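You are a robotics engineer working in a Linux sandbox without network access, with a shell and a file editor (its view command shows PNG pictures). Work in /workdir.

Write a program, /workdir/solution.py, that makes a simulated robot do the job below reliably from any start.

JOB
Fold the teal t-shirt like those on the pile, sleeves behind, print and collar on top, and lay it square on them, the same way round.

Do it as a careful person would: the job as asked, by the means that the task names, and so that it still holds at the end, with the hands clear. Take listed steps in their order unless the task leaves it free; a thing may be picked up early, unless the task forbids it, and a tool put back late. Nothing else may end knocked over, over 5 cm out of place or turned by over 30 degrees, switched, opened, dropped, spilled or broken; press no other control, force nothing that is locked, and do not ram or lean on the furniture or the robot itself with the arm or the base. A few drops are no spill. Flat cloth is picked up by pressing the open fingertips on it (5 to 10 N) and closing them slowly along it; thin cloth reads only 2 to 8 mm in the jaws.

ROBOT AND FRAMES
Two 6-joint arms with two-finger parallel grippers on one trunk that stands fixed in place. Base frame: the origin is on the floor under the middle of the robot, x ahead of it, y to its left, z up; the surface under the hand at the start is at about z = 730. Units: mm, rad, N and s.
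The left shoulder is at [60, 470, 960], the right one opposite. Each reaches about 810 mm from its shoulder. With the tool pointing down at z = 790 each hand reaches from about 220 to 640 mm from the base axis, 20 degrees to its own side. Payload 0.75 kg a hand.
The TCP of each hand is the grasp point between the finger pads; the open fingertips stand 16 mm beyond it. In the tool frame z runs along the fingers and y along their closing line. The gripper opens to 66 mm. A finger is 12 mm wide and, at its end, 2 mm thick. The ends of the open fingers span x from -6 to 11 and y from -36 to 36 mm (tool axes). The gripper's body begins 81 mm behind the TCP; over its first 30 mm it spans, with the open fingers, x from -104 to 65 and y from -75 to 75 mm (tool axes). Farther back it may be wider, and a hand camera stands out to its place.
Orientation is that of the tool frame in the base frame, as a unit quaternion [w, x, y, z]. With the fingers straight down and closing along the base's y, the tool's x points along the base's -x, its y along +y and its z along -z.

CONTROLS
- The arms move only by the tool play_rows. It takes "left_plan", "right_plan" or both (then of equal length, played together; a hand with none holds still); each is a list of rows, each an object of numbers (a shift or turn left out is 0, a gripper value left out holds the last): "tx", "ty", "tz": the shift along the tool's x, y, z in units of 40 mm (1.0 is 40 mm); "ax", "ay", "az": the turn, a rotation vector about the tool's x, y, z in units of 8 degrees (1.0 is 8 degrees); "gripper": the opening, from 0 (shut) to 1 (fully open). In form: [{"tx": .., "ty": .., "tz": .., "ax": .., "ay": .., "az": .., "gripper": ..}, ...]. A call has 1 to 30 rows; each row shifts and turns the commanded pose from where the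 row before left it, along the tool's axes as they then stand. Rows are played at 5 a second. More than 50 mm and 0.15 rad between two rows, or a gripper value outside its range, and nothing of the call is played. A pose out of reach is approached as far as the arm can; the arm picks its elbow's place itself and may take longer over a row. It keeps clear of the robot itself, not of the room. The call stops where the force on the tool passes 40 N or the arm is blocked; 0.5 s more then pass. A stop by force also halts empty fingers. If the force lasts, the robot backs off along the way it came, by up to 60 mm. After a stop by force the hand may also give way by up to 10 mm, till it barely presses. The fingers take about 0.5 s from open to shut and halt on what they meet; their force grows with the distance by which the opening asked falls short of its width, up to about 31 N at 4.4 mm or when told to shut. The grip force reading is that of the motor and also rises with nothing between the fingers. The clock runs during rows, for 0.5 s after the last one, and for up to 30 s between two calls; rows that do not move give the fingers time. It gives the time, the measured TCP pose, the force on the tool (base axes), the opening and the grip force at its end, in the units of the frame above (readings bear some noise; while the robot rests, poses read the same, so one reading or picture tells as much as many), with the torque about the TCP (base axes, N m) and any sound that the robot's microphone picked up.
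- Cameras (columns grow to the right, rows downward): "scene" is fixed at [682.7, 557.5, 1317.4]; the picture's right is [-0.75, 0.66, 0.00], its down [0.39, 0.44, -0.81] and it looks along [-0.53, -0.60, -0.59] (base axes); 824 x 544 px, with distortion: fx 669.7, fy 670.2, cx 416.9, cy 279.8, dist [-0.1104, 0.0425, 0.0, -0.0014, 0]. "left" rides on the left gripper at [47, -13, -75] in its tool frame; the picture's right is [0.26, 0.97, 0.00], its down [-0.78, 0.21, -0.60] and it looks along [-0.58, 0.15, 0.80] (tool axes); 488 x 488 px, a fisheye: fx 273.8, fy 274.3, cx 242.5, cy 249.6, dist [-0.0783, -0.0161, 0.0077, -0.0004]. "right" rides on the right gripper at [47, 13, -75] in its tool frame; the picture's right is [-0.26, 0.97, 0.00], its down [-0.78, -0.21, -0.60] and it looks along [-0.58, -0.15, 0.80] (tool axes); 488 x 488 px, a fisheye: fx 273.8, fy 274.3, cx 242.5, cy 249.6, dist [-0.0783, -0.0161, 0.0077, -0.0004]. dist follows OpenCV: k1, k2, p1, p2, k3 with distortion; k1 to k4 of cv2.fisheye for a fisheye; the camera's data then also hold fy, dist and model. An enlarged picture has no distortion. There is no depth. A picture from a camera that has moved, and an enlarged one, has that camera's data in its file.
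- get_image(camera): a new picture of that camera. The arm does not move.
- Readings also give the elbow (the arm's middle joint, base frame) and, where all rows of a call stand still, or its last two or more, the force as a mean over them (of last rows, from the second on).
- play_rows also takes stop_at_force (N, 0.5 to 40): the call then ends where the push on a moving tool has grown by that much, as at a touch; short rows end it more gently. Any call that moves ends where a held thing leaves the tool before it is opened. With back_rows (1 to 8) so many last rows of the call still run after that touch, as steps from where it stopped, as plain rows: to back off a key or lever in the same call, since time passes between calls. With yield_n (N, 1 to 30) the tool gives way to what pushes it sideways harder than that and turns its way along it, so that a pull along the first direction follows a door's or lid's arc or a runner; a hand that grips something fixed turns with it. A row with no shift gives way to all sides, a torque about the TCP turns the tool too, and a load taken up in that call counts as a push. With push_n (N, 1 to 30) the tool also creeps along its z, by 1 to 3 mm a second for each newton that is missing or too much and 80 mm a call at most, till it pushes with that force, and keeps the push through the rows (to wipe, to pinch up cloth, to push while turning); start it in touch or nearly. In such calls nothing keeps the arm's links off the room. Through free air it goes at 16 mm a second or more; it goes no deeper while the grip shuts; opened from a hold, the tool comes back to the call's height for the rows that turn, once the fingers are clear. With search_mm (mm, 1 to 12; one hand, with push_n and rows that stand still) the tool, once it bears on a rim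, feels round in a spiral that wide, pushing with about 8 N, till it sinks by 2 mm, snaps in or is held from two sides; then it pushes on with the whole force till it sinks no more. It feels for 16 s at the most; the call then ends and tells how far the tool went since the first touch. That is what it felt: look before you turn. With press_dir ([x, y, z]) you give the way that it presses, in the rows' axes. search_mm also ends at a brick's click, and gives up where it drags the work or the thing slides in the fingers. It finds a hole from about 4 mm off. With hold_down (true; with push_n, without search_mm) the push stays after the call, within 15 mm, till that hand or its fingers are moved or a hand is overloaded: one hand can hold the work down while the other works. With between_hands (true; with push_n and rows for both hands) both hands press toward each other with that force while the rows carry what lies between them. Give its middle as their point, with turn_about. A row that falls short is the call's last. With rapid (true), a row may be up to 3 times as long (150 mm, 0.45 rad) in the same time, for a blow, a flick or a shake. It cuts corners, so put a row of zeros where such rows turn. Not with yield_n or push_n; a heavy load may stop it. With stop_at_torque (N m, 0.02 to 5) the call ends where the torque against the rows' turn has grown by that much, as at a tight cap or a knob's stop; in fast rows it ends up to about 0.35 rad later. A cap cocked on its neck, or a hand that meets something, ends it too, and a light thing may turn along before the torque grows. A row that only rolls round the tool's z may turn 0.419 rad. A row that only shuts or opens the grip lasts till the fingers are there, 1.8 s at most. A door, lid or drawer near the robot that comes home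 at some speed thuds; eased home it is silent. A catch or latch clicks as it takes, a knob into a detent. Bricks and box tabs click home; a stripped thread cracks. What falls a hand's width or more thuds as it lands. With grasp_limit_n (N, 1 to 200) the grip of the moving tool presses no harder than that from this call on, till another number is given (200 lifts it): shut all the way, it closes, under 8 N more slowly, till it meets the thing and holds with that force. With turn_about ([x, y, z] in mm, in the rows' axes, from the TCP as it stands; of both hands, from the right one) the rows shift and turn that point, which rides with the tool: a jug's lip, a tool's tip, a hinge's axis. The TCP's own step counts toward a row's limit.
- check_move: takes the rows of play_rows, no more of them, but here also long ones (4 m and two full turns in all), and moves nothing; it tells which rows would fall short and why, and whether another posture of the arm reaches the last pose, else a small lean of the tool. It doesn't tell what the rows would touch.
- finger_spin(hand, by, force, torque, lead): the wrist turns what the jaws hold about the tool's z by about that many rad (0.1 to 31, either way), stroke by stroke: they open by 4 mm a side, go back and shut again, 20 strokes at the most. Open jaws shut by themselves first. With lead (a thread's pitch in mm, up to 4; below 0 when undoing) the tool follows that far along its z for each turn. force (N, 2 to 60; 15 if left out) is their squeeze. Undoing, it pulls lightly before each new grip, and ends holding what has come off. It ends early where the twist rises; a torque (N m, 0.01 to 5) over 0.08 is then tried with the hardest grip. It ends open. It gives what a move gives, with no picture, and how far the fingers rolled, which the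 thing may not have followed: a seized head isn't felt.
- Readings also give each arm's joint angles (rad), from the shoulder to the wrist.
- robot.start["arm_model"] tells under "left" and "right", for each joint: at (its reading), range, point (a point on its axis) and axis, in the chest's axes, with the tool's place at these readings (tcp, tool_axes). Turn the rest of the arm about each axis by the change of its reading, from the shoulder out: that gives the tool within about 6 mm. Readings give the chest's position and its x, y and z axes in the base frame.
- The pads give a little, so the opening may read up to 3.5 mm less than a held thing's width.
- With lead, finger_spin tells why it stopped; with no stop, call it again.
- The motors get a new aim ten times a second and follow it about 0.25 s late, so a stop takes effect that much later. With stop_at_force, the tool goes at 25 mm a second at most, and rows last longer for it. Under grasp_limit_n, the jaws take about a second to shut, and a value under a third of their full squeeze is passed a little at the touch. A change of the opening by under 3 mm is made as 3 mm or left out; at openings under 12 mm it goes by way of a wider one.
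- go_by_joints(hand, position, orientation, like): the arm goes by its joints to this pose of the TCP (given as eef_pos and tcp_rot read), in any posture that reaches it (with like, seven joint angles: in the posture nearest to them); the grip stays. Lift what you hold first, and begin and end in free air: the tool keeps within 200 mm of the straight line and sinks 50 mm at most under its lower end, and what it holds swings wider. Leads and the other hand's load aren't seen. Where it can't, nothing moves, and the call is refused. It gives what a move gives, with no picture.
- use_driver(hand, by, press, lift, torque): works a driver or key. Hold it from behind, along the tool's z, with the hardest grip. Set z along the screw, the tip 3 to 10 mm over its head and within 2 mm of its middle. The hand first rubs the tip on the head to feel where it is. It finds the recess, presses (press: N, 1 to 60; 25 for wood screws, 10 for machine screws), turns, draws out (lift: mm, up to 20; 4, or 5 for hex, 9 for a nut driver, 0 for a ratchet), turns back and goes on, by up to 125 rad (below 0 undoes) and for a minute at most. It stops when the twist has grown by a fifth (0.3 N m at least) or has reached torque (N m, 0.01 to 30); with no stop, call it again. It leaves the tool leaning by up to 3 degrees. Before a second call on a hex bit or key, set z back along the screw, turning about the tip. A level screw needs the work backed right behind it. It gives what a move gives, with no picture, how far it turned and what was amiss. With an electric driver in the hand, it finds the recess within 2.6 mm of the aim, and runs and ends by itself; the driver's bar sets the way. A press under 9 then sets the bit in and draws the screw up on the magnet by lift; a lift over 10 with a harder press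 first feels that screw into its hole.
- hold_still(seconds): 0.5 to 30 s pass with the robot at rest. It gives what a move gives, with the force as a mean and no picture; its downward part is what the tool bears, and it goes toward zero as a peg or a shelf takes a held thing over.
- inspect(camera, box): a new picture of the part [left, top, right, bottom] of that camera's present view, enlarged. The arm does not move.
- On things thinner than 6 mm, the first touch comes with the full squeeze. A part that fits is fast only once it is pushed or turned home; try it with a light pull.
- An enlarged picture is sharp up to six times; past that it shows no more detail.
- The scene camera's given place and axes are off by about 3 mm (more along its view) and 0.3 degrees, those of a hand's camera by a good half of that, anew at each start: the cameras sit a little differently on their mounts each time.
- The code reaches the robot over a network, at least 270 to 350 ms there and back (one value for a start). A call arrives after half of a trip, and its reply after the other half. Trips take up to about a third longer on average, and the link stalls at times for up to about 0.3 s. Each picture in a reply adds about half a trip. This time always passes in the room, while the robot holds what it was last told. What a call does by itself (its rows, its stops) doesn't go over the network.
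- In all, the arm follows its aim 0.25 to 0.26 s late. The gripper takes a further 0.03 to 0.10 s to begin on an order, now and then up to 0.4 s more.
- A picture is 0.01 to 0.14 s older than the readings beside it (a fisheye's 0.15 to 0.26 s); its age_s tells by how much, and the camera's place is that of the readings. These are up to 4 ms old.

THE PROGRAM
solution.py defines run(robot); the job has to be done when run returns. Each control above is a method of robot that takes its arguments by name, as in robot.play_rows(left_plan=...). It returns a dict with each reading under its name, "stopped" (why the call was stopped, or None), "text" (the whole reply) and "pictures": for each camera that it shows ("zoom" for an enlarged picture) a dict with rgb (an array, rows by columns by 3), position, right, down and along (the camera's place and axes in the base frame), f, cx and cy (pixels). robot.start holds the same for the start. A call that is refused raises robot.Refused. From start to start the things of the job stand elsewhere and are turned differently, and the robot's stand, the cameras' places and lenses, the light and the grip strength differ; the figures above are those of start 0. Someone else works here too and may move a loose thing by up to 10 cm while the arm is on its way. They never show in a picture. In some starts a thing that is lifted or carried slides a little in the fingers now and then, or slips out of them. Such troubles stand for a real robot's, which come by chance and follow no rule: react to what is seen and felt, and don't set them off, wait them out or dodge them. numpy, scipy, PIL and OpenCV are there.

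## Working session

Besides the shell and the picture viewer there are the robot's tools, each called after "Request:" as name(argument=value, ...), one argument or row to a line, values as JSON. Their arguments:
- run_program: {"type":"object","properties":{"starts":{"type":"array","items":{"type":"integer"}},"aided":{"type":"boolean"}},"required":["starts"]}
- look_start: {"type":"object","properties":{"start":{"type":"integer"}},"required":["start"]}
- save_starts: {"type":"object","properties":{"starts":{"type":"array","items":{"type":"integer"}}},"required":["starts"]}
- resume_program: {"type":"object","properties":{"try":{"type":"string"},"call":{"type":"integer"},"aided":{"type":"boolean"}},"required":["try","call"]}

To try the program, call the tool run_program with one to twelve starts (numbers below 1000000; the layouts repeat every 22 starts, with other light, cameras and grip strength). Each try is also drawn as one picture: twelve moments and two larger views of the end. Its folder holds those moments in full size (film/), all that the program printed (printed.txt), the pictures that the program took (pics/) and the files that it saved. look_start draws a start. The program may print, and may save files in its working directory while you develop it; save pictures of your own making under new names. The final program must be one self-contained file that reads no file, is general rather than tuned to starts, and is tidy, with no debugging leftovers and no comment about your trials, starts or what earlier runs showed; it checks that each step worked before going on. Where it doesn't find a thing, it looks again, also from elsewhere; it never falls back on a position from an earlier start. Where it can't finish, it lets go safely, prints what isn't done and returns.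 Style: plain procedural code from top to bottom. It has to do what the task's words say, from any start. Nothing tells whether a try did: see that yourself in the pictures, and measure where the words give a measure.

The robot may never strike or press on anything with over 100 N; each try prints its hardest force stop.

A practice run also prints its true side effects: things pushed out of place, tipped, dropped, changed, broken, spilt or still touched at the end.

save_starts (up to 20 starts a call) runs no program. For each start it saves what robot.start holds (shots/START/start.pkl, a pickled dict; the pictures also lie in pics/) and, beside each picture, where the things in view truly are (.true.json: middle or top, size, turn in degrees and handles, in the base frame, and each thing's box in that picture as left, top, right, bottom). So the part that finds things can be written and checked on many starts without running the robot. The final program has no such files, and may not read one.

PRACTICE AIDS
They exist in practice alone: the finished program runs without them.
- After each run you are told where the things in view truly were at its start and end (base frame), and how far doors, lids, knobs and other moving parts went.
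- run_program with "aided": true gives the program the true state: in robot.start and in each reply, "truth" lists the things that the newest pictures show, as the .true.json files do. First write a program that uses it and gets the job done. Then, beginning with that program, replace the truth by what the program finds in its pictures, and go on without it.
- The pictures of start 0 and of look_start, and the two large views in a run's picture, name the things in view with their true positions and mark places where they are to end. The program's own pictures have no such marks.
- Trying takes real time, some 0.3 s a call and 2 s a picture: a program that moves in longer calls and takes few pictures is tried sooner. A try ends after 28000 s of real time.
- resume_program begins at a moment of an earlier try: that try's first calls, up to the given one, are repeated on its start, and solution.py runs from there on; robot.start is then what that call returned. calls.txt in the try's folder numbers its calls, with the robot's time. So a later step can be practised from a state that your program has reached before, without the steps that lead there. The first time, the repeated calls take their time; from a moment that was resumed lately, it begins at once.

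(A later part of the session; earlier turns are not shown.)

```bash
cd /workdir; cat src/c_move.py src/d_look.py
```

```text
# ---------------------------------------------------------------- moving
# A pose is (fingertip position, tool axes); a station gives a pose for one hand or both.

def reading(hand):
    """The TCP as the motors read it."""
    w, x, y, z = state["reply"][hand + "_tcp_rot"]
    return np.array(state["reply"][hand + "_eef_pos"], float), Rotation.from_quat([x, y, z, w]).as_matrix()


def pose_of(hand):
    """Where the fingertips truly are."""
    (position, axes), (offset, twist) = reading(hand), state["error"][hand]
    return position + offset * [1, 1, 0] + 16 * (twist @ axes)[:, 2], twist @ axes


def as_read(hand, tip, axes):
    offset, twist = state["error"][hand]
    return tip - 16 * axes[:, 2] - offset * [1, 1, 0], twist.T @ axes


def overreach(hand, tip, axes):
    """By how much the wrist would lie beyond the arm's reach."""
    position, axes = as_read(hand, tip, axes)
    x, y, height = position - 200 * axes[:, 2] - SHOULDER[hand]
    radius = np.hypot(x, y)
    if height < 60 and radius > 300:
        return max(np.hypot(radius, height) - 592, np.hypot(radius - 298.5, height - 67) - 300)
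    return np.hypot(radius, height) - 592


HAND_CORNERS = np.array([(x, y, z) for xs, half, zs in (((-25, 25), 45, [-50]), ((-30, 30), 75, (-91, -121)),
                                                        ((65,), 25, (-86, -106)), ((-104,), 28, (-110, -150)))
                         for x in xs for y in (-half, half) for z in zs])


def crowding(hand, tip, axes):
    """By how much the hand would come too near the plate that the arms stand on."""
    position, read_axes = as_read(hand, tip, axes)
    corners = np.vstack([tip + HAND_CORNERS @ axes.T, position + (HAND_CORNERS + 16 * UP) @ read_axes.T])
    return np.minimum(186 - corners[:, 0], 838 - corners[:, 2]).max()


def bearing(hand, point):
    return np.degrees(np.arctan2(*(point - SHOULDER[hand])[1::-1]))


def eased(hand, tip, axes):
    """Leans a hand just as far as it takes to keep off the plate and to reach."""
    for deg in range(41):
        upright = lean(axes, 180, deg)
        if crowding(hand, tip, upright) <= 0:
            break
    steepest = np.cos(np.radians(min(90, 45 + 0.6 * (tip[2] - TABLE))))
    for deg in range(91):
        axes = lean(upright, bearing(hand, tip), deg)
        if overreach(hand, tip, axes) <= 0 or (deg > 45 and -axes[2, 2] < steepest):
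            break
    if overreach(hand, tip, axes) > 5: log("UNREACH", hand, tip, round(overreach(hand, tip, axes)))  #DEV
    return axes


def level(hand, tip, yaw, tilt=0):
    """The pose nearest to the given yaw and tilt in which both fingertips can press on a point."""
    for swing, deg in sorted(((s, d) for s in range(-30, 31, 5) for d in range(-40, 41, 2)),
                             key=lambda v: 2.5 * abs(v[0]) + abs(v[1] - tilt)):
        axes = lean(down(yaw + swing), yaw + swing, deg)
        if max(overreach(hand, tip - 12 * UP, axes), crowding(hand, tip - 12 * UP, axes)) <= 0:
            if swing or deg != tilt: log("level", hand, tip, swing, deg)  #DEV
            return tip, axes
    raise Trouble("the %s hand cannot reach its place on the shirt" % hand)


def in_steps(start, stations, mm, rad):
    """Cuts the way through some stations into steps of at most this length and turn."""
    path = []
    for goal in stations:
        legs = {hand: (goal[hand][0] - start[hand][0], turn_between(start[hand][1], goal[hand][1])) for hand in goal}
        count = int(max(max(np.linalg.norm(way) / mm, np.linalg.norm(spin) / rad) for way, spin in legs.values())) + 1
        for share in np.arange(1, count + 1) / count:
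            path.append({hand: (start[hand][0] + way * share, start[hand][1] @ turn(spin * share))
                         for hand, (way, spin) in legs.items()})
        start = goal
    return path


def row(before, after, opening):
    shift = before[1].T @ (after[0] - before[0]) / 40
    spin = np.degrees(turn_between(before[1], after[1])) / 8
    values = dict(zip(("tx", "ty", "tz", "ax", "ay", "az"), map(float, [*shift, *spin])))
    return values if opening is None else dict(values, gripper=opening / 66)


def play(path, opening=None, mm=48):
    """Plays a path of TCP poses; after a row that fell short or a stop it takes the path up again."""
    hands, command, setbacks = list(path[0]), state["command"], 0
    while path:
        path = in_steps(command, path, mm, 0.14)
        steps = list(zip([command] + path, path[:30]))
        reply = state["reply"] = state["robot"].play_rows(
            **{hand + "_plan": [row(a[hand], b[hand], opening) for a, b in steps] for hand in hands})
        short = re.search(r"out of reach.*?row (\d+)", reply["text"])
        done = int(short.group(1)) if short else len(steps)
        command.update(path[done - 1])
        if reply["stopped"] and not short:
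            command.update({hand: reading(hand) for hand in hands})
            done = int(np.argmin([sum(np.linalg.norm(b[hand][0] - command[hand][0]) for hand in hands) for _, b in steps])) + 1
        if short or reply["stopped"]:
            show("SHORT " + reply["text"][short.start():short.end() + 90] if short else "STOP")  #DEV
            setbacks += 1
            if setbacks > (5 if short else 2):
                state["aim"].update({hand: pose_of(hand) for hand in hands})
                raise Trouble("an arm is held up on its way")
        path = path[done:]


def move(*stations, pace=20, opening=None):
    """Goes through the stations in straight lines, at pace mm a row."""
    path = in_steps(state["aim"], stations, pace, 0.12)
    play([{hand: as_read(hand, tip, eased(hand, tip, axes)) for hand, (tip, axes) in step.items()} for step in path],
         opening, min(48, 2 * pace))
    state["aim"].update(stations[-1])


def travel(station, opening=66):
    """Goes through free air, turning each wrist the way that keeps it off its end stop."""
    halfway = {}
    for hand, goal in station.items():
        ends = (state["aim"][hand], goal)
        rolls = [wrap(np.degrees(np.arctan2(-axes[0, 1], axes[1, 1])) - bearing(hand, tip)) for tip, axes in ends]
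        tip = (ends[0][0] + ends[1][0]) / 2
        halfway[hand] = (np.array([*tip[:2], max(ends[0][0][2], ends[1][0][2])]), down(bearing(hand, tip) + np.mean(rolls)))
    move(halfway, station, pace=45, opening=opening)


def shifted(shift, hands=HANDS):
    return {hand: (state["aim"][hand][0] + shift, state["aim"][hand][1]) for hand in hands}


def settle(station):
    """Makes up for what the soft joints fell short of a station."""
    move({hand: (state["aim"][hand][0] + tip - pose_of(hand)[0], axes) for hand, (tip, axes) in station.items()})


def jaws(opening, hands=HANDS):
    play([{hand: state["command"][hand] for hand in hands}], opening)


def holds(hand):
    return state["reply"][hand + "_gripper_width"] > 1


def check_hold():
    for hand in HANDS:
        if not holds(hand):
            raise Trouble("the shirt slipped out of the %s hand" % hand)


def press(hands, force):
    """Lowers the open fingertips till they bear on the cloth."""
    for _ in range(8):
        hands = [hand for hand in hands
                 if state["reply"][hand + "_ft_force"][2] < force + (9 if pose_of(hand)[0][2] > TABLE + 11 else 0)]
        if not hands:
            return
        move(shifted(-3.5 * UP, hands))


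def pinch(station, opening):
    """Picks the cloth up at a station; a hand that comes up empty tries again and presses harder."""
    for force in (9, 12, 15):
        move({hand: (tip + 22 * UP, axes) for hand, (tip, axes) in station.items()}, pace=30, opening=opening)
        move({hand: (tip + (tip - pose_of(hand)[0]) * [1, 1, 0] - 3 * UP, axes) for hand, (tip, axes) in station.items()}, pace=10)
        press(station, force)
        jaws(opening / 2, station)
        jaws(0, station)
        show("shut")  #DEV
        station = {hand: pose for hand, pose in station.items() if not holds(hand)}
        if not station:
            return
        move(shifted(30 * UP, station))
    raise Trouble("the fingers do not catch the cloth")


def hover(station, opening):
    travel({hand: (tip + 90 * UP, axes) for hand, (tip, axes) in station.items()}, opening)


def let_go(opening, *shifts):
    jaws(opening)
    move(*[shifted(shift) for shift in shifts], pace=16)


def half_span():
    return np.linalg.norm((pose_of(LEFT)[0] - pose_of(RIGHT)[0])[:2]) / 2


# ---------------------------------------------------------------- finding things

def picture(name):
    """A new picture; that of a hand comes with the camera's true place and axes."""
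    reply = state["robot"].get_image(camera=name)
    state["truth"] = {**state.get("truth", {}), name: reply.get("truth", [])}  #DEV
    camera = dict(reply["pictures"][name])
    if name in HANDS:
        tcp, (offset, twist) = reading(name)[0], state["error"][name]
        camera["position"] = tcp + offset + twist @ (camera["position"] - tcp)
        camera.update({axis: twist @ camera[axis] for axis in ("right", "down", "along")})
    return camera


def look_from(x, y):
    """Pictures of a place on the table from both hands and the scene camera."""
    travel({hand: (np.array([x, y + SIDE[hand] * 170, TABLE + 225]), lean(down(-SIDE[hand] * 90), -SIDE[hand] * 90, -8))
            for hand in HANDS})
    jaws(66)
    return {name: picture(name) for name in (*HANDS, "scene")}


def places_round(point):
    """A place to look from, then others nearby."""
    x, y = np.clip(point[0], 330, 430), np.clip(point[1], -40, 200)
    return [(x, y), (x - 60, y - 60), (x + 40, y + 50)]


def find_flat_shirt(near):
    """Finds the shirt as it lies spread out, and from its known outline the hands' true poses."""
    for place in places_round(at(near, -120, 0)):
        cameras = look_from(*place)
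        view = sum(top_view(camera, TABLE + 3) for camera in cameras.values())
        frame, errors, misfit = fit_cameras(cameras, search(view, FLAT_SHIRT, near, 600, 60))
        log("flat", frame, {k: np.r_[v[:3], np.degrees(v[3:])] for k, v in errors.items() if k in HANDS}, {k: round(v, 2) for k, v in misfit.items()})  #DEV
        if max(misfit[hand] for hand in HANDS) < 2:
            return frame, cameras, errors
    raise Trouble("no shirt is seen lying flat with its hem toward the robot")


def correct_hands(cameras, errors):
    for hand in HANDS:
        tcp, eye, twist = reading(hand)[0], cameras[hand]["position"], turn(errors[hand][3:])
        state["error"][hand] = (eye + errors[hand][:3] + twist @ (tcp - eye) - tcp, twist)
        state["aim"][hand] = pose_of(hand)


def locate(views, pattern, near, radius, swing):
    """The frame of a print as the top views agree on it, or None."""
    found = []
    for name, view in views.items():
        frame, seen, fit = refine(view, PRINT, search(view, PRINT, near, radius, swing))
        log("  print", name, frame, round(seen, 2), round(fit, 2))  #DEV
        if seen > 0.5 and fit > 0.5:
            found.append((refine(view, pattern, frame)[0], seen * fit ** 2 * (0.3 if name == "scene" else 1)))
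    if not found:
        return None
    best = max(found, key=lambda item: item[1])[0]
    frames, weights = zip(*[item for item in found if (np.abs(item[0] - best) < [20, 20, 12]).all()])
    return np.average(frames, axis=0, weights=weights)


def find_front(near, z, pattern):
    """Finds the shirt as it lies print up; also returns the top views."""
    for place in places_round(at(near, -40, 0)):
        views = {name: top_view(camera, z) for name, camera in look_from(*place).items()}
        frame = locate(views, pattern, near, 170, 35)
        log("front", frame)  #DEV
        if frame is not None:
            return frame, views
    raise Trouble("the shirt's print does not show")


def edge(view, frame, start, way, longest):
    """How far the cloth reaches from a point (a, b) along a way; None if the view does not tell."""
    runs = np.arange(0, longest, 1.)
    lines = [np.array(start) + side * np.array(way[::-1]) + np.outer(runs, way) for side in (-8, 0, 8)]
    shown = sample(view, frame, np.array(lines)).mean(0)
    table = np.flatnonzero(shown < -0.2)
    return runs[table[0]] - 1 if len(table) and shown[max(table[0] - 8, 0)] > 0.2 else None


def find_pile(near, z=PILE_PRINT, radius=150, swing=35):
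    """Finds the print on top of the pile, looking straight down on it with the right hand."""
    for dx, dy in ((0, 0), (-70, 50), (50, -40), (0, 0)):
        tip = np.array([np.clip(near[0] + dx - 20, 280, 520), max(near[1] + dy + 10, -380), z + 195])
        travel({RIGHT: (tip, lean(down(90), 90, -10))})
        jaws(66, [RIGHT])
        frame = locate({name: top_view(picture(name), z) for name in (RIGHT, "scene")}, PRINT, near, radius, swing)
        log("pile", frame, pile_truth())  #DEV
        if frame is not None:
            if np.linalg.norm(frame[:2] - tip[:2]) < 120:
                return frame
            near = frame
    raise Trouble("the top of the pile does not show")
```

```bash
cd /workdir; cat src/e_job.py src/z_dev.py
```

```text
# ---------------------------------------------------------------- folding

def abreast(line, half, ahead, height):
    """Both hands side by side across a line (a frame), their fingers closing along it."""
    return {hand: (at(line, ahead, SIDE[hand] * half, TABLE + height), down(line[2] - SIDE[hand] * 90)) for hand in HANDS}


def pinch_across(line, ahead, offsets):
    station = {hand: level(hand, at(line, ahead, SIDE[hand] * offsets[hand]), line[2] - SIDE[hand] * 90) for hand in HANDS}
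    hover(station, 36)
    pinch(station, 36)


def make_room(shirt):
    """Draws the shirt away from the robot if its hem lies too near to be picked up; tells whether it did."""
    lack = 234 - min(at(shirt, HEM, b)[0] for b in (-143, 143))
    if lack <= 0:
        return False
    pinch_across(shirt, HEM + 105, dict.fromkeys(HANDS, 135))
    way = (lack + 25) * heading(shirt[2])
    move(shifted(way / 3 + 25 * UP), shifted(way + 18 * UP), pace=10)
    let_go(24, 90 * UP)
    return True


def turn_over(shirt):
    """Hangs the shirt by its hem and lays it out again print up; returns about where it then lies."""
    pinch_across(shirt, HEM + 22, dict.fromkeys(HANDS, 143))
    half, length = half_span() + 2, COLLAR - HEM - 22
    hem, line = np.array([*at(shirt, HEM, 0)[:2], shirt[2]]), np.array([205., 92., -10.])
    hung = abreast(line, half, 5, length + 25)
    move(abreast(hem, half, 50, 60), abreast((hem + line) / 2, half, 90, 250), hung, pace=28)
    settle(hung)
    show("hung")  #DEV
    check_hold()
    move(abreast(line, half, 55, length - 18), abreast(line, half, 410, 60), abreast(line, half, 455, 14), pace=18)
    show("laid")  #DEV
    check_hold()
    let_go(26, 15 * heading(line[2]) + 30 * UP, 110 * UP)
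    return np.array([*at(line, 150, 0)[:2], line[2] + 180])


def fold_in_half(shirt, views):
    """Lifts the shirt along its middle and lays it down doubled; returns about where it then lies."""
    offsets = {}
    for hand in HANDS:
        reach = edge(views[hand], shirt, (FOLD - 10, -SIDE[hand] * 100), (0, -SIDE[hand]), 80)
        offsets[hand] = 143 if reach is None else np.clip(100 + reach - 23, 110, 145)
    log("offsets", offsets)  #DEV
    pinch_across(shirt - [0, 0, 180], -FOLD, offsets)
    half, length = half_span() + 4, COLLAR - FOLD
    line = np.array([254., 172., 0.])
    lifted = {hand: (pose_of(hand)[0] + [-30, 0, 60], down(-SIDE[hand] * 90)) for hand in HANDS}
    hung = abreast(line, half, 0, length + 30)
    move(lifted, abreast(line, half, 50, 190), hung, pace=18)
    settle(hung)
    show("hung")  #DEV
    check_hold()
    laid = abreast(line, half, length + 25, 12)
    move(abreast(line, half, 38, length - 12), abreast(line, half, length - 20, 55), laid, pace=15)
    settle(laid)
    show("halved")  #DEV
    check_hold()
    let_go(26, np.array([10, 0, 30]), np.array([10, 0, 110]))
    return np.array([*at(line, COLLAR + 15, 0)[:2], 180])


def in_file(line, half, aside, z, swung):
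    """Both hands on a line along the shirt, the right one at the collar; swung goes from 0 to 1 as they change places.

    Their bodies have no room side by side, so they lean out of each other's way.
    """
    right, left, sideways = (np.interp(swung, [0, 0.5, 0.75, 1], leans)
                             for leans in ([30, 20, 12, 0], [0, 12, 16, 16], [0, 0, 20, 35]))
    yaw = line[2]
    return {RIGHT: (at(line, half, aside, z), lean(down(yaw - 180), yaw - 180, right)),
            LEFT: (at(line, -half, aside, z), lean(lean(down(yaw), yaw, left), yaw - 90, sideways))}


def fold_onto_pile(shirt, fold, pile):
    """Hangs the doubled shirt by one side line, swings it round and lays it on the pile with both sides under."""
    grips = {RIGHT: COLLAR - 40, LEFT: min(fold + 16, COLLAR - 200)}
    half = (grips[RIGHT] - grips[LEFT]) / 2
    middle = grips[RIGHT] - half
    start = np.array([*at(shirt, middle, PANEL)[:2], shirt[2]])
    end = np.array([*at(pile, middle - (fold + COLLAR) / 2 - 2, 0)[:2], pile[2] + 360])
    station = in_file(start, half, 0, TABLE + 2, 0)
    travel({hand: (tip + [0, SIDE[hand] * 120, 170], down(shirt[2] - (180 if hand == RIGHT else 310)))
            for hand, (tip, axes) in station.items()}, 48)
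    move({hand: (tip + 90 * UP, axes) for hand, (tip, axes) in station.items()}, pace=30)
    pinch(station, 48)
    half = half_span() + 2.5
    top = PILE_TOP + 365
    move(*[in_file(start, half, -aside, TABLE + height, 0) for aside, height in ((30, 60), (40, 200), (20, 365))], pace=18)
    show("hung"); tell("hung")  #DEV
    check_hold()
    move(*[in_file(start + (end - start) * share, half, 85 * share, top, share) for share in np.linspace(0, 1, 9)[1:]])
    hung = in_file(end, half, 85, top, 1)
    settle(hung)
    show("turned"); tell("turned")  #DEV
    check_hold()
    move(in_file(end, half, 60, PILE_TOP + 325, 1), in_file(end, half, -PANEL, PILE_TOP + 185, 1), pace=12)
    show("back"); tell("back")  #DEV
    laid = in_file(end, half, PANEL - 4, PILE_TOP + 16, 1)
    move(in_file(end, half, -85, PILE_TOP + 170, 1), in_file(end, half, 40, PILE_TOP + 58, 1), laid, pace=12)
    settle(laid)
    show("laid"); tell("laid")  #DEV
    check_hold()
    out = heading(pile[2] + 90)
    let_go(28, 18 * out + 25 * UP, 30 * out + 130 * UP)
    move({**shifted(np.array([0, 200, 40]), [LEFT]), **shifted(np.array([0, -100, 40]), [RIGHT])}, pace=40)


# ---------------------------------------------------------------- sliding the pile

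def slid(pile, push, share=1.):
    """The pile after a share of a push: its length along b, how far it slants toward a, and its turn."""
    length, slant, spin = push
    way = length * share * heading(pile[2] + spin * share / 2 + 90 - slant * np.sign(length))
    return pile + [way[0], way[1], spin * share]


def pusher(pile, push, gap, tilt, height=6):
    """The pose of the open fingers beside the pile; tilt swings their tips toward it."""
    length, slant, spin = push
    side = np.sign(length)
    offset = -95 * np.tan(np.radians(slant)) + 110 ** 2 * np.radians(spin) / length
    return at(pile, offset, -side * gap, TABLE + height), lean(down(pile[2] + side * 90), pile[2] + side * 90, tilt)


def shove(hand, poses, clear):
    """Comes down at clear, pushes through the poses and goes up again."""
    back = clear[0] - poses[0][0]
    travel({hand: (clear[0] + 150 * UP, clear[1])})
    move({hand: (clear[0] + 25 * UP, clear[1])}, pace=30)
    move(*[{hand: pose} for pose in [clear] + poses], pace=10)
    settle({hand: poses[-1]})
    show("pushed")  #DEV
    move(shifted(back + 5 * UP, [hand]), shifted(back + 160 * UP, [hand]), pace=25)


def strain(pile):
    """By how much the pile lies beyond where both hands can lay the shirt on it."""
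    def distance(hand, a, b):
        return np.linalg.norm((at(pile, a, b) - SHOULDER[hand])[:2])
    return max(distance(LEFT, -100, -PANEL) - 765, distance(LEFT, -100, PANEL) - 670,
               distance(RIGHT, 70, PANEL) - 670, 260 - at(pile, -100, PANEL)[0])


def fetch_pile(pile, cloth):
    """Pushes the pile to where both hands reach it, clear of the cloth (points on the table)."""
    def cost(push):
        frame = slid(pile, push)
        a, b = within(frame, cloth.T)
        nearness = 125 - b[np.abs(a) < 135].min(initial=999)
        return 5 * max(strain(frame), 0) + 3 * max(nearness, 0) + 0.3 * push[0] + 0.5 * abs(push[1]) + 0.5 * abs(push[2]) + 0.3 * abs(frame[0] - 400) + 0.5 * abs(frame[2] + 5)
    push = min(((length, slant, spin * length / 200) for length in range(30, 300, 10)
                for slant in range(-24, 25, 6) for spin in range(-24, 25, 6)), key=cost)
    log("push", push, slid(pile, push), round(strain(slid(pile, push))))  #DEV
    shove(RIGHT, [pusher(slid(pile, push, share), push, 115, -19) for share in np.linspace(0, 1, 9)], pusher(pile, push, 124, -19))
    return slid(pile, push)


def stroke_back(hand, pile, push, tilts):
    """The poses of as much of a push as a hand can reach with one of the tilts."""
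    poses = []
    for share, gap in [(0, 126)] + [(share, 97) for share in np.linspace(0, 1, 17)]:
        fitting = [pose for pose in (pusher(slid(pile, push, share), push, gap, tilt) for tilt in tilts)
                   if overreach(hand, *pose) <= 0]
        if not fitting:
            break
        poses.append(fitting[0])
    return poses


def return_pile(pile, home):
    """Pushes the pile back to its place, stroke by stroke, following it by the print of the shirt on top."""
    top = find_pile(pile, PILE_PRINT + 32)
    a, b = within(top, pile)
    log("packet", within(pile, top), top[2] - pile[2]); tell("packet"); zoom(pile)  #DEV
    for _ in range(5):
        ahead, aside = within((pile + home) / 2 * [0, 0, 1] + pile * [1, 1, 0], home)
        log("return", pile, home, ahead, aside)  #DEV
        if aside > -8:
            break
        slant = np.clip(np.degrees(np.arctan2(ahead, -aside)), -24, 24)
        length = aside / np.cos(np.radians(slant))
        push = (length, slant, np.clip(home[2] - pile[2], 0.13 * length, -0.13 * length))
        for hand, tilts in ((RIGHT, range(28, 14, -1)), (LEFT, range(28, 41)), (RIGHT, range(28, -20, -1))):
            poses = stroke_back(hand, pile, push, tilts)
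            if len(poses) > 3:
                break
        else:
            raise Trouble("no hand reaches the pile to push it back")
        log("stroke", hand, push, len(poses))  #DEV
        if hand == LEFT:
            travel({RIGHT: REST[RIGHT]})
        shove(hand, poses[1:], poses[0])
        if hand == LEFT:
            travel({LEFT: REST[LEFT]})
        moved = slid(pile, push, (len(poses) - 2) / 16)
        seen = find_pile(moved, PILE_PRINT + 32)
        pile = np.array([*at(seen, a, b)[:2], pile[2] + seen[2] - top[2]])
        top = seen
    return pile


REST = {hand: (np.array([330., SIDE[hand] * 330., TABLE + 270]), down(-SIDE[hand] * 45)) for hand in HANDS}


def fold_and_stack():
    start = state["robot"].start["pictures"]
    near = search(sum(top_view(camera, TABLE + 3) for camera in start.values()), FLAT_SHIRT, np.array([550., 100., 0.]), 600, 60)
    shirt, cameras, errors = find_flat_shirt(near)
    correct_hands(cameras, errors)
    tell("flat")  #DEV
    if make_room(shirt):
        shirt = find_flat_shirt(shirt)[0]
        tell("dragged")  #DEV
    near = turn_over(shirt)
    shirt, views = find_front(near, TABLE + 5, PRINT + 0.5 * (SHOULDERS + FLANKS))
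    tell("flipped")  #DEV
    near = fold_in_half(shirt, views)
    shirt, views = find_front(near, TABLE + 14, PRINT + 0.5 * SHOULDERS)
    tell("half")  #DEV
    reach = edge(views[RIGHT] + views[LEFT], shirt, (-70, PANEL), (-1, 0), 110)
    fold = FOLD if reach is None else -70 - reach
    own = np.stack(within(shirt, np.moveaxis(GRID, -1, 0)), -1)
    cloth = GRID[(views[RIGHT] > 0.5) & (np.abs(own[..., 0]) < 140) & (np.abs(own[..., 1]) < 275)][::5]
    log("fold", fold, "cloth to y", cloth[:, 1].min())  #DEV
    travel({LEFT: REST[LEFT]})
    home = find_pile(np.array([420., -320., 0.]), radius=260, swing=60)
    pile = find_pile(fetch_pile(home, cloth))
    fold_onto_pile(shirt, fold, pile)
    travel({LEFT: REST[LEFT]})
    return_pile(pile, home)


def run(robot):
    state.update(robot=robot, reply=robot.start, error={hand: (np.zeros(3), np.eye(3)) for hand in HANDS})
    state.update(command={hand: reading(hand) for hand in HANDS}, aim={hand: pose_of(hand) for hand in HANDS})
    try:
        fold_and_stack()
    except Trouble as trouble:
        log("TROUBLE", trouble)  #DEV
        print("Not done:", trouble)
        jaws(40)
    finish()  #DEV

import time
np.set_printoptions(precision=1, suppress=True, linewidth=250, legacy="1.25")
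T0 = time.time()
def log(*a):
    with open("log.txt", "a") as f: f.write(" ".join(str(np.round(x, 1)) if isinstance(x, (float, tuple)) else str(x) for x in a) + "\n")
def show(tag):
    r = state["reply"]; t = "%s t=%.0f/%.0f %s" % (tag, r["t"], time.time() - T0, (r["stopped"] or "")[:45])
    for s in HANDS:
        t += " | %s %s e%s F%s w%s g%.0f" % (s[0], pose_of(s)[0].round().astype(int), (reading(s)[0] - state["command"][s][0]).round().astype(int), np.round(r[s + "_ft_force"]).astype(int), r[s + "_gripper_width"], r[s + "_grip_force"])
    log(t)
def pile_truth():
    t = {a["centre"][2]: a for c in ("scene", "right") for a in state["truth"].get(c, []) if a["name"].startswith("folded")}
    return [np.r_[t[k]["centre"][:2], t[k]["yaw"] + 90] for k in sorted(t)[::-1]]
def tell(tag):
    picture("scene")
    t = [a for c in ("scene", "right", "left") for a in state["truth"].get(c, []) if a["name"] == "teal t-shirt"]
    if t: t = t[0]; log("T", tag, "top", t["top_z"], "corners", np.array(t["corners"], int)[:, :2].tolist(), "own", np.array(t["own_corners"], int).tolist(), "neck", t["neck"], "open", t["lies_open"])
def zoom(p, r=200):
    c = state["robot"].start["pictures"]["scene"]; d = np.r_[p[:2], 780] - c["position"]; z = d @ c["along"]
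    u, v, k = c["f"] * (d @ c["right"]) / z + c["cx"], c["f"] * (d @ c["down"]) / z + c["cy"], c["f"] * r / z
    box = [max(0, u - k), max(0, v - 0.7 * k), min(823, u + k), min(543, v + 0.7 * k)]
    if box[2] - box[0] > 30 and box[3] - box[1] > 30: return state["robot"].inspect(camera="scene", box=[int(x) for x in box])
def finish():
    picture("right"); tell("end"); log("endpile", pile_truth()); show("end")
```

```bash
cd /workdir; cat src/build.py; ls dev runs | head -120; cat dev/dry2.py; cat dev/st2.py; cat runs/016_start26/log.txt
```

```text
import sys,re
src="".join(open('/workdir/src/%s.py'%n).read() for n in ('a_base','b_see','c_move','d_look','e_job'))
if len(sys.argv)>1 and sys.argv[1]=='final':
    src="".join(l for l in src.splitlines(True) if not l.rstrip().endswith('#DEV'))
else:
    src+=open('/workdir/src/z_dev.py').read()
    for n in sys.argv[1:]: src+=open('/workdir/src/%s.py'%n).read()
open('/workdir/solution.py','w').write(src)
dev:
an4.py
crop.py
dry.py
dry2.py
e1.py
e10.py
e11.py
e2.py
e3.py
e4.py
e5.py
e6.py
e7.py
e8.py
e9.py
fin.py
geo.py
lib0.py
lib1.py
lib2.py
mont.py
prt.py
reg.py
st2.py
stage.py
t1.py
t2.py
t3.py
t4.py
tmpl.py
tv.py

runs:
003_start1
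004_start0
005_start21
005_start3
006_start11
006_start15
006_start2
006_start21
006_start3
006_start5
006_start6
006_start7
007_start0
007_start13
007_start18
007_start21
007_start7
007_start9
008_start0
008_start13
008_start7
008_start9
009_start0
009_start11
009_start13
009_start15
009_start2
009_start3
009_start5
009_start7
010_start1
010_start11
010_start12
010_start13
010_start15
010_start18
010_start21
010_start3
010_start5
010_start7
010_start9
011_start0
011_start12
011_start13
011_start15
011_start7
011_start9
012_start0
012_start1
012_start11
012_start12
012_start13
012_start15
012_start7
012_start9
013_start0
013_start10
013_start11
013_start13
013_start17
013_start18
013_start4
013_start9
014_start0
014_start11
014_start13
014_start14
014_start18
014_start19
014_start4
014_start7
015_start0
015_start12
015_start14
015_start16
015_start18
015_start2
015_start7
015_start8
016_start22
016_start25
016_start26
016_start29
016_start33
016_start35
016_start36
# kinematic dry run of solution.py with mocked seeing; tracks joints by IK
import sys,pickle,numpy as np,json,os,time
from scipy.spatial.transform import Rotation as Rot
sys.path.insert(0,'/workdir/dev')
from tv import tf,tp
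os.makedirs('/tmp/dry',exist_ok=True); os.chdir('/tmp/dry')
src=open('/workdir/solution.py').read()
def mkfk(m,chest):
    J=m['at']; P=np.array(m['point'],float)+chest; A=np.array(m['axis'],float); A/=np.linalg.norm(A,axis=1)[:,None]+1e-12; q0=np.array(m['at']); rng=np.array(m['range'])
    free=rng[:,1]-rng[:,0]>0.1
    def fk(q):
        R=np.eye(3); t=np.zeros(3); ax=[];pt=[]; Ms=Rot.from_rotvec(A*(q-q0)[:,None]).as_matrix()
        for i in range(len(J)):
            ax.append(R@A[i]); pt.append(R@P[i]+t); t=t+R@(P[i]-Ms[i]@P[i]); R=R@Ms[i]
        p=R@(np.array(m['tcp'])+chest)+t; Q=R@np.array(m['tool_axes']).T
        return p,Q,np.vstack([np.cross(ax,p-np.array(pt)).T,200*np.array(ax).T])*free
    return fk,q0.copy(),rng
ls=np.linspace
BOX=np.array([(x,y,z) for X,Y,Z in ((ls(-104,-30,6),ls(-28,28,5),ls(-95,-135,4)),(ls(-30,30,4),ls(-75,75,9),(-75,-90,-105)),((45,65),(-25,0,25),(-70,-90)),((-35,0,35),(-35,0,35),(-130,-160,-200))) for x in X for y in Y for z in Z],float)
def in_fn(n):
    f=sys._getframe()
    while f:
        if f.f_code.co_name==n: return True
        f=f.f_back
for st in sys.argv[1:]:
    open('log.txt','w'); st=int(st)
    d=pickle.load(open(f'/workdir/shots/{st}/start.pkl','rb'))
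    g={}; exec(src,g); n=[0]; K={s:mkfk(d['arm_model'][s],np.array(d['chest position'])) for s in('left','right')}; Qs={s:K[s][1] for s in K}; warn={}
    def note(k,v):
        f=sys._getframe(); names=[]
        while f: names.append(f.f_code.co_name); f=f.f_back
        nm=[x for x in names if x in('make_room','turn_over','fold_in_half','fold_onto_pile','fetch_pile','return_pile','find_pile','look_from')][:1]
        k=(k,*nm); warn[k]=max(warn.get(k,-1e9),round(v))
    cur={}
    class R:
        start=d
        def play_rows(self,**k):
            r=dict(d,text=''); m=max(len(k.get(s+'_plan',[])) for s in K); assert 1<=m<=30
            for i in range(m):
                for s in K:
                    p,Q=cur.setdefault(s,g['reading'](s))
                    if s+'_plan' not in k: continue
                    row=k[s+'_plan'][i]; t=np.array([row[x] for x in('tx','ty','tz')])*40; a=np.radians(np.array([row[x] for x in('ax','ay','az')])*8)
                    assert np.linalg.norm(t)<50 and np.linalg.norm(a)<.15
                    p,Q=cur[s]=(p+Q@t,Q@Rot.from_rotvec(a).as_matrix()); q=Qs[s]
                    for it in range(3):
                        pp,QQ,J=K[s][0](q); e=np.r_[p-pp,200*Rot.from_matrix(Q@QQ.T).as_rotvec()]; q=q+J.T@np.linalg.solve(J@J.T+30*np.eye(6),e)
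                    Qs[s]=q; over=np.degrees(np.maximum(K[s][2][:,0]-q,q-K[s][2][:,1])); over[2]=-99
                    if over.max()>-3: note('%s q%d'%(s[0],over.argmax()),over.max())
                    if np.linalg.norm(e)>8: note(s[0]+' ik',np.linalg.norm(e))
                if np.linalg.norm(cur['left'][0]-cur['right'][0])<420:
                    A,B=[cur[s][0]+BOX@cur[s][1].T for s in K]; dd=np.linalg.norm(A[:,None]-B[None],axis=-1).min()
                    if dd<30: note('near',-dd)
                    if os.environ.get('V') and in_fn(os.environ['V']) and i%3==0: print('%3.0f'%dd,*[(cur[s][0].round().astype(int),(cur[s][1][:,2]*100).round().astype(int),np.degrees(Qs[s])[[0,1,3,4,5,6]].round().astype(int)) for s in K][0],'|',*[(cur[s][0].round().astype(int),(cur[s][1][:,2]*100).round().astype(int),np.degrees(Qs[s])[[4,5,6]].round().astype(int)) for s in K][1])
            for s in K:
                p,Q=cur[s]; r[s+'_eef_pos']=p; q=Rot.from_matrix(Q).as_quat(); r[s+'_tcp_rot']=[q[3],*q[:3]]; r[s+'_ft_force']=[0,0,20]; r[s+'_gripper_width']=3
            n[0]+=m*0.2+0.85
            return r
        def get_image(self,camera): return d
        def inspect(self,**k): return d
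    W={'shirt':tf(st),'pile':tp(st) if tp(st) is not None else np.array([450.,-350,0])}
    def flat(near):
        if 'n' in W: W['shirt'][0]+=234-min(g['at'](W['shirt'],-344,b)[0] for b in(-143,143))+12
        W['n']=1; g['look_from'](*g['places_round'](g['at'](W['shirt'],-120,0))[0]); return W['shirt'].copy(),None,None
    def front(near,z,pattern):
        g['look_from'](*g['places_round'](g['at'](near,-40,0))[0])
        own=np.stack(g['within'](near,np.moveaxis(g['GRID'],-1,0)),-1); v=np.where((own[...,0]>-115)&(own[...,0]<104)&(np.abs(own[...,1])<np.where(np.abs(own[...,0]+20)<50,225,167)),1.,-1.)
        return near,dict(left=v,right=v)
    def locate(views,pattern,near,*a):
        if 'p' not in W: W['p']=1; return W['pile']
        return near
    g.update(find_flat_shirt=flat,correct_hands=lambda *a:None,find_front=front,locate=locate,tell=lambda t:None,finish=lambda:None,pile_truth=lambda:None,top_view=lambda *a:0,search=lambda *a:None,picture=lambda n:None,show=lambda t:None)
    for k in ('moved','unmoved'): g[k]=lambda *a:k=='unmoved'
    t0=time.time(); g['run'](R())
    print(st,'sim %.0f cpu %.0f'%(n[0],time.time()-t0),warn,[l.strip() for l in open('log.txt') if l.startswith(('UNR','TROU','push','stroke'))][:7])
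# stage montage: flipped, half, packet (hand camera, calibrated), zoom
from tv import *
def calib2(d):
    l=looks0(d)[0]; return calib(d,[os.path.basename(f)[:-4] for f in l])
def looks0(d):
    fs=sorted(glob.glob(d+'/pics/*.png')); nm=[os.path.basename(f)[4:-4] for f in fs]
    return [fs[i:i+3] for i in range(3,len(fs)-2) if nm[i:i+3]==['left','right','scene']]
if __name__=='__main__':
    rows=[]; H=int(os.environ.get('H',250))
    for d in sys.argv[1:]:
        C=calib2(d); L=looks0(d); r=[]
        def fit(im): return cv2.resize(im,None,fx=H/im.shape[0],fy=H/im.shape[0],interpolation=cv2.INTER_AREA)
        r.append(fit(geo.ortho(fix(L[-2][0],C),736,700,200,330,-220,1.5)))
        r.append(fit(geo.ortho(fix(L[-1][1],C),742,560,200,440,-100,1.2)))
        z=sorted(glob.glob(d+'/pics/*zoom.png')); fs=sorted(glob.glob(d+'/pics/*_right.png'))
        if z:
            f=[f for f in fs if f<z[0]][-1]; c=fix(f,C); x,y=c['position'][:2]
            r.append(fit(geo.ortho(c,795,x+200,x-140,y+170,y-130,1))); r.append(fit(cv2.imread(z[0])[...,::-1]))
        im=np.hstack(r).copy(); cv2.putText(im,os.path.basename(d),(5,18),0,0.55,(255,0,0),2); rows.append(im)
    w=max(r.shape[1] for r in rows)
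    geo.save('/workdir/pics/m.png',np.vstack([np.pad(r,((0,0),(0,w-r.shape[1]),(0,0))) for r in rows]))
flat [605.2 129.2   9. ] {'left': array([0.9, 6.6, 5.6, 1.5, 1.1, 0.2]), 'right': array([-3. , -2.7,  1.3,  0.6,  0.4,  0.2])} {'left': 0.59, 'right': 0.59, 'scene': 0.43}
T flat top 738.0 corners [[575, 376], [245, 239], [295, -90], [650, -123]] own [[295, -90, 732], [245, 239, 732], [575, 376, 733], [650, -123, 733]] neck [700.0, 139.0, 732.0] open 1.0
level left [264.8 220.  730. ] 0 -4
shut t=21/84  | l [267 221 733] e[ 4 -1  6] F[-4  7  8] w2.8 g33 | r [311 -59 734] e[ 3  6 14] F[-4 -6 12] w3.9 g20
hung t=27/144  | l [ 233  234 1185] e[-1  0 -5] F[ -2   4 -11] w2.8 g33 | r [ 184  -48 1181] e[ -1   5 -12] F[ 0  1 -9] w3.0 g33
laid t=36/198  | l [678 151 749] e[ 1 -3  5] F[ 4 -3  5] w2.8 g33 | r [ 628 -122  751] e[0 6 7] F[4 3 4] w3.0 g33
  print left [373.9  64.6 170. ] 0.8 0.9
  print right [374.6  64.7 168.8] 0.8 0.8
  print scene [370.4  63.7 169. ] 0.6 1.0
front [373.4  64.5 169.6]
T flipped top 753.0 corners [[410, 304], [334, -178], [640, -152], [697, 166]] own [[619, -148, 739], [674, 162, 745], [410, 304, 731], [334, -178, 734]] neck [279.0, 80.0, 732.0] open 0.9
offsets {'left': 140.0, 'right': 140.0}
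shut t=56/245  | l [510 181 733] e[ 2 -4 10] F[-13   7  11] w3.2 g33 | r [460 -91 733] e[ 3  7 13] F[-6 -4  9] w3.0 g33
hung t=63/283  | l [253 314 976] e[ 0  0 -6] F[ 1  0 -8] w3.2 g33 | r [254  29 977] e[  1  -1 -17] F[ 1  1 -7] w3.0 g33
halved t=70/318  | l [496 313 742] e[-2 -3  1] F[-14   4   4] w3.2 g33 | r [495  31 740] e[0 5 5] F[ 8 10  3] w3.0 g34
  print left [406.9 174.3 180.7] 0.8 0.9
  print right [406.  167.4 179.7] 0.8 0.9
  print scene [400.  165.1 180.3] 0.7 1.0
front [405.3 170.6 178.7]
T half top 760.0 corners [[505, 329], [372, 365], [328, 4], [504, 6]] own [[337, 8, 731], [361, 299, 731], [405, 339, 731], [362, 0, 750]] neck [307.0, 167.0, 735.0] open 0.5
fold -108.0 cloth to y -28.0
  print right [ 473.  -284.7    2.6] 0.8 0.9
  print scene [366.5 -69.1 -29.9] 0.2 0.6
pile [ 473.  -284.8    2.5] [array([ 479., -287.,    2.]), array([ 490., -294.,   -1.])]
push [130.  -24.   -7.8] [ 422.9 -164.8   -5.3] -4
pushed t=100/377  | l [330 329 996] e[ 0 -1 -4] F[ 6 -2 -1] w66.0 g0 | r [ 444 -283  741] e[ 4 -3 10] F[ -9 -10  12] w66.0 g0
  print right [ 426.7 -161.7   -4.8] 0.8 0.9
  print scene [343.7 -42.6 -16.8] 0.6 0.3
pile [ 426.7 -161.8   -4.9] [array([ 431., -164.,   -6.]), array([ 442., -185.,   -8.])]
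shut t=128/453  | l [504  70 735] e[ 6 -4 10] F[11 -9 11] w6.9 g10 | r [347  92 741] e[10 11 29] F[ 0  1 16] w7.4 g11
hung t=134/480  | l [ 504   94 1069] e[  3  -3 -26] F[ 0  0 -7] w6.2 g8 | r [ 343  102 1075] e[  5   3 -19] F[ 9 24  5] w6.7 g10
T hung top 1089.0 corners [[285, 130], [298, 100], [520, 59], [489, 132]] own [[321, 105, 994], [300, 108, 855], [373, 141, 759], [405, 73, 934]] neck [305.0, 124.0, 1014.0] open 0.1
turned t=144/524  | l [ 338  -71 1126] e[  7  -6 -27] F[ 3 -2 -8] w3.9 g33 | r [ 499  -82 1133] e[ 2  1 -9] F[-10  -8 -11] w4.4 g33
T turned top 1161.0 corners [[560, -58], [335, -61], [379, -132], [561, -125]] own [[541, -75, 1072], [566, -73, 934], [500, -115, 831], [455, -63, 999]] neck [538.0, -107.0, 1095.0] open 0.1
back t=150/551  | l [ 327 -242  950] e[ 5  3 -7] F[-6 23  1] w3.9 g34 | r [ 485 -256  946] e[  1   3 -11] F[17 10  3] w4.1 g33
T back top 970.0 corners [[527, -187], [311, -248], [330, -284], [547, -268]] own [[515, -244, 870], [527, -189, 777], [484, -164, 776], [424, -238, 811]] neck [528.0, -265.0, 897.0] open 0.2
laid t=156/586  | l [338 -65 785] e[ 3 -2 -6] F[ 10 -14  -2] w3.9 g33 | r [499 -78 789] e[-2  2  4] F[-23 -19   3] w4.4 g33
T laid top 822.0 corners [[527, -62], [319, -71], [352, -243], [544, -223]] own [[530, -139, 775], [528, -183, 773], [484, -164, 773], [445, -191, 792]] neck [542.0, -131.0, 790.0] open 0.3
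  print right [ 435.1 -141.8    2.9] 0.9 1.0
  print scene [340.6 -37.9   6.4] 0.8 0.2
pile [ 435.1 -141.7    2.9] [array([ 431., -164.,   -6.]), array([ 442., -185.,   -8.])]
packet [ 6.6 20.7] 7.8
T packet top 821.0 corners [[534, -65], [330, -60], [351, -242], [543, -225]] own [[529, -140, 773], [528, -184, 773], [484, -164, 773], [444, -194, 788]] neck [538.0, -136.0, 791.0] open 0.3
return [ 426.7 -161.8   -4.9] [ 473.  -284.8    2.5] 48.7 -122.0
stroke left [-131.4   21.8    7.4] 9
STOP t=184/636 stopped in row 13 (left hand): the force on t | l [ 403 -101  740] e[0 0 0] F[  8 -11  -1] w66.0 g0 | r [ 330 -330  997] e[ 0  0 -3] F[2 3 2] w66.0 g0
pushed t=186/648  | l [ 403 -117  741] e[ 9  4 11] F[12 -6  8] w66.0 g0 | r [ 330 -330  997] e[ 0  0 -3] F[1 2 2] w66.0 g0
  print right [ 439.9 -197.6    5.2] 0.9 1.0
  print scene [470.1 -71.3   5.8] 0.2 0.5
pile [ 439.9 -197.6    5.2] [array([ 435., -218.,   -4.]), array([ 446., -226.,   -5.])]
return [ 432.3 -218.    -2.6] [ 473.  -284.8    2.5] 40.6 -66.8
stroke right [-73.1  24.    5.1] 18
pushed t=211/691  | l [ 332  330 1004] e[2 0 4] F[ 4 -3  1] w66.0 g0 | r [ 398 -187  736] e[-13  21   0] F[ 3 23  7] w66.0 g0
  print right [ 449.9 -262.    10.4] 0.9 1.0
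  print scene [ 483.  -273.   -13.5] 0.0 0.0
pile [ 449.9 -262.    10.4] [array([ 446., -278.,    1.]), array([ 459., -280.,    1.])]
return [ 444.2 -283.     2.6] [ 473.  -284.8    2.5] 28.7 -3.1
T end top 820.0 corners [[538, -174], [332, -202], [380, -373], [568, -331]] own [[542, -248, 773], [547, -291, 773], [501, -278, 773], [465, -313, 788]] neck [552.0, -244.0, 790.0] open 0.3
endpile [array([ 446., -278.,    1.]), array([ 459., -280.,    1.])]
end t=221/708  | l [ 332  331 1004] e[2 1 4] F[ 3 -1  0] w66.0 g0 | r [ 441 -272  988] e[-1  3 -6] F[4 3 4] w66.0 g0
```

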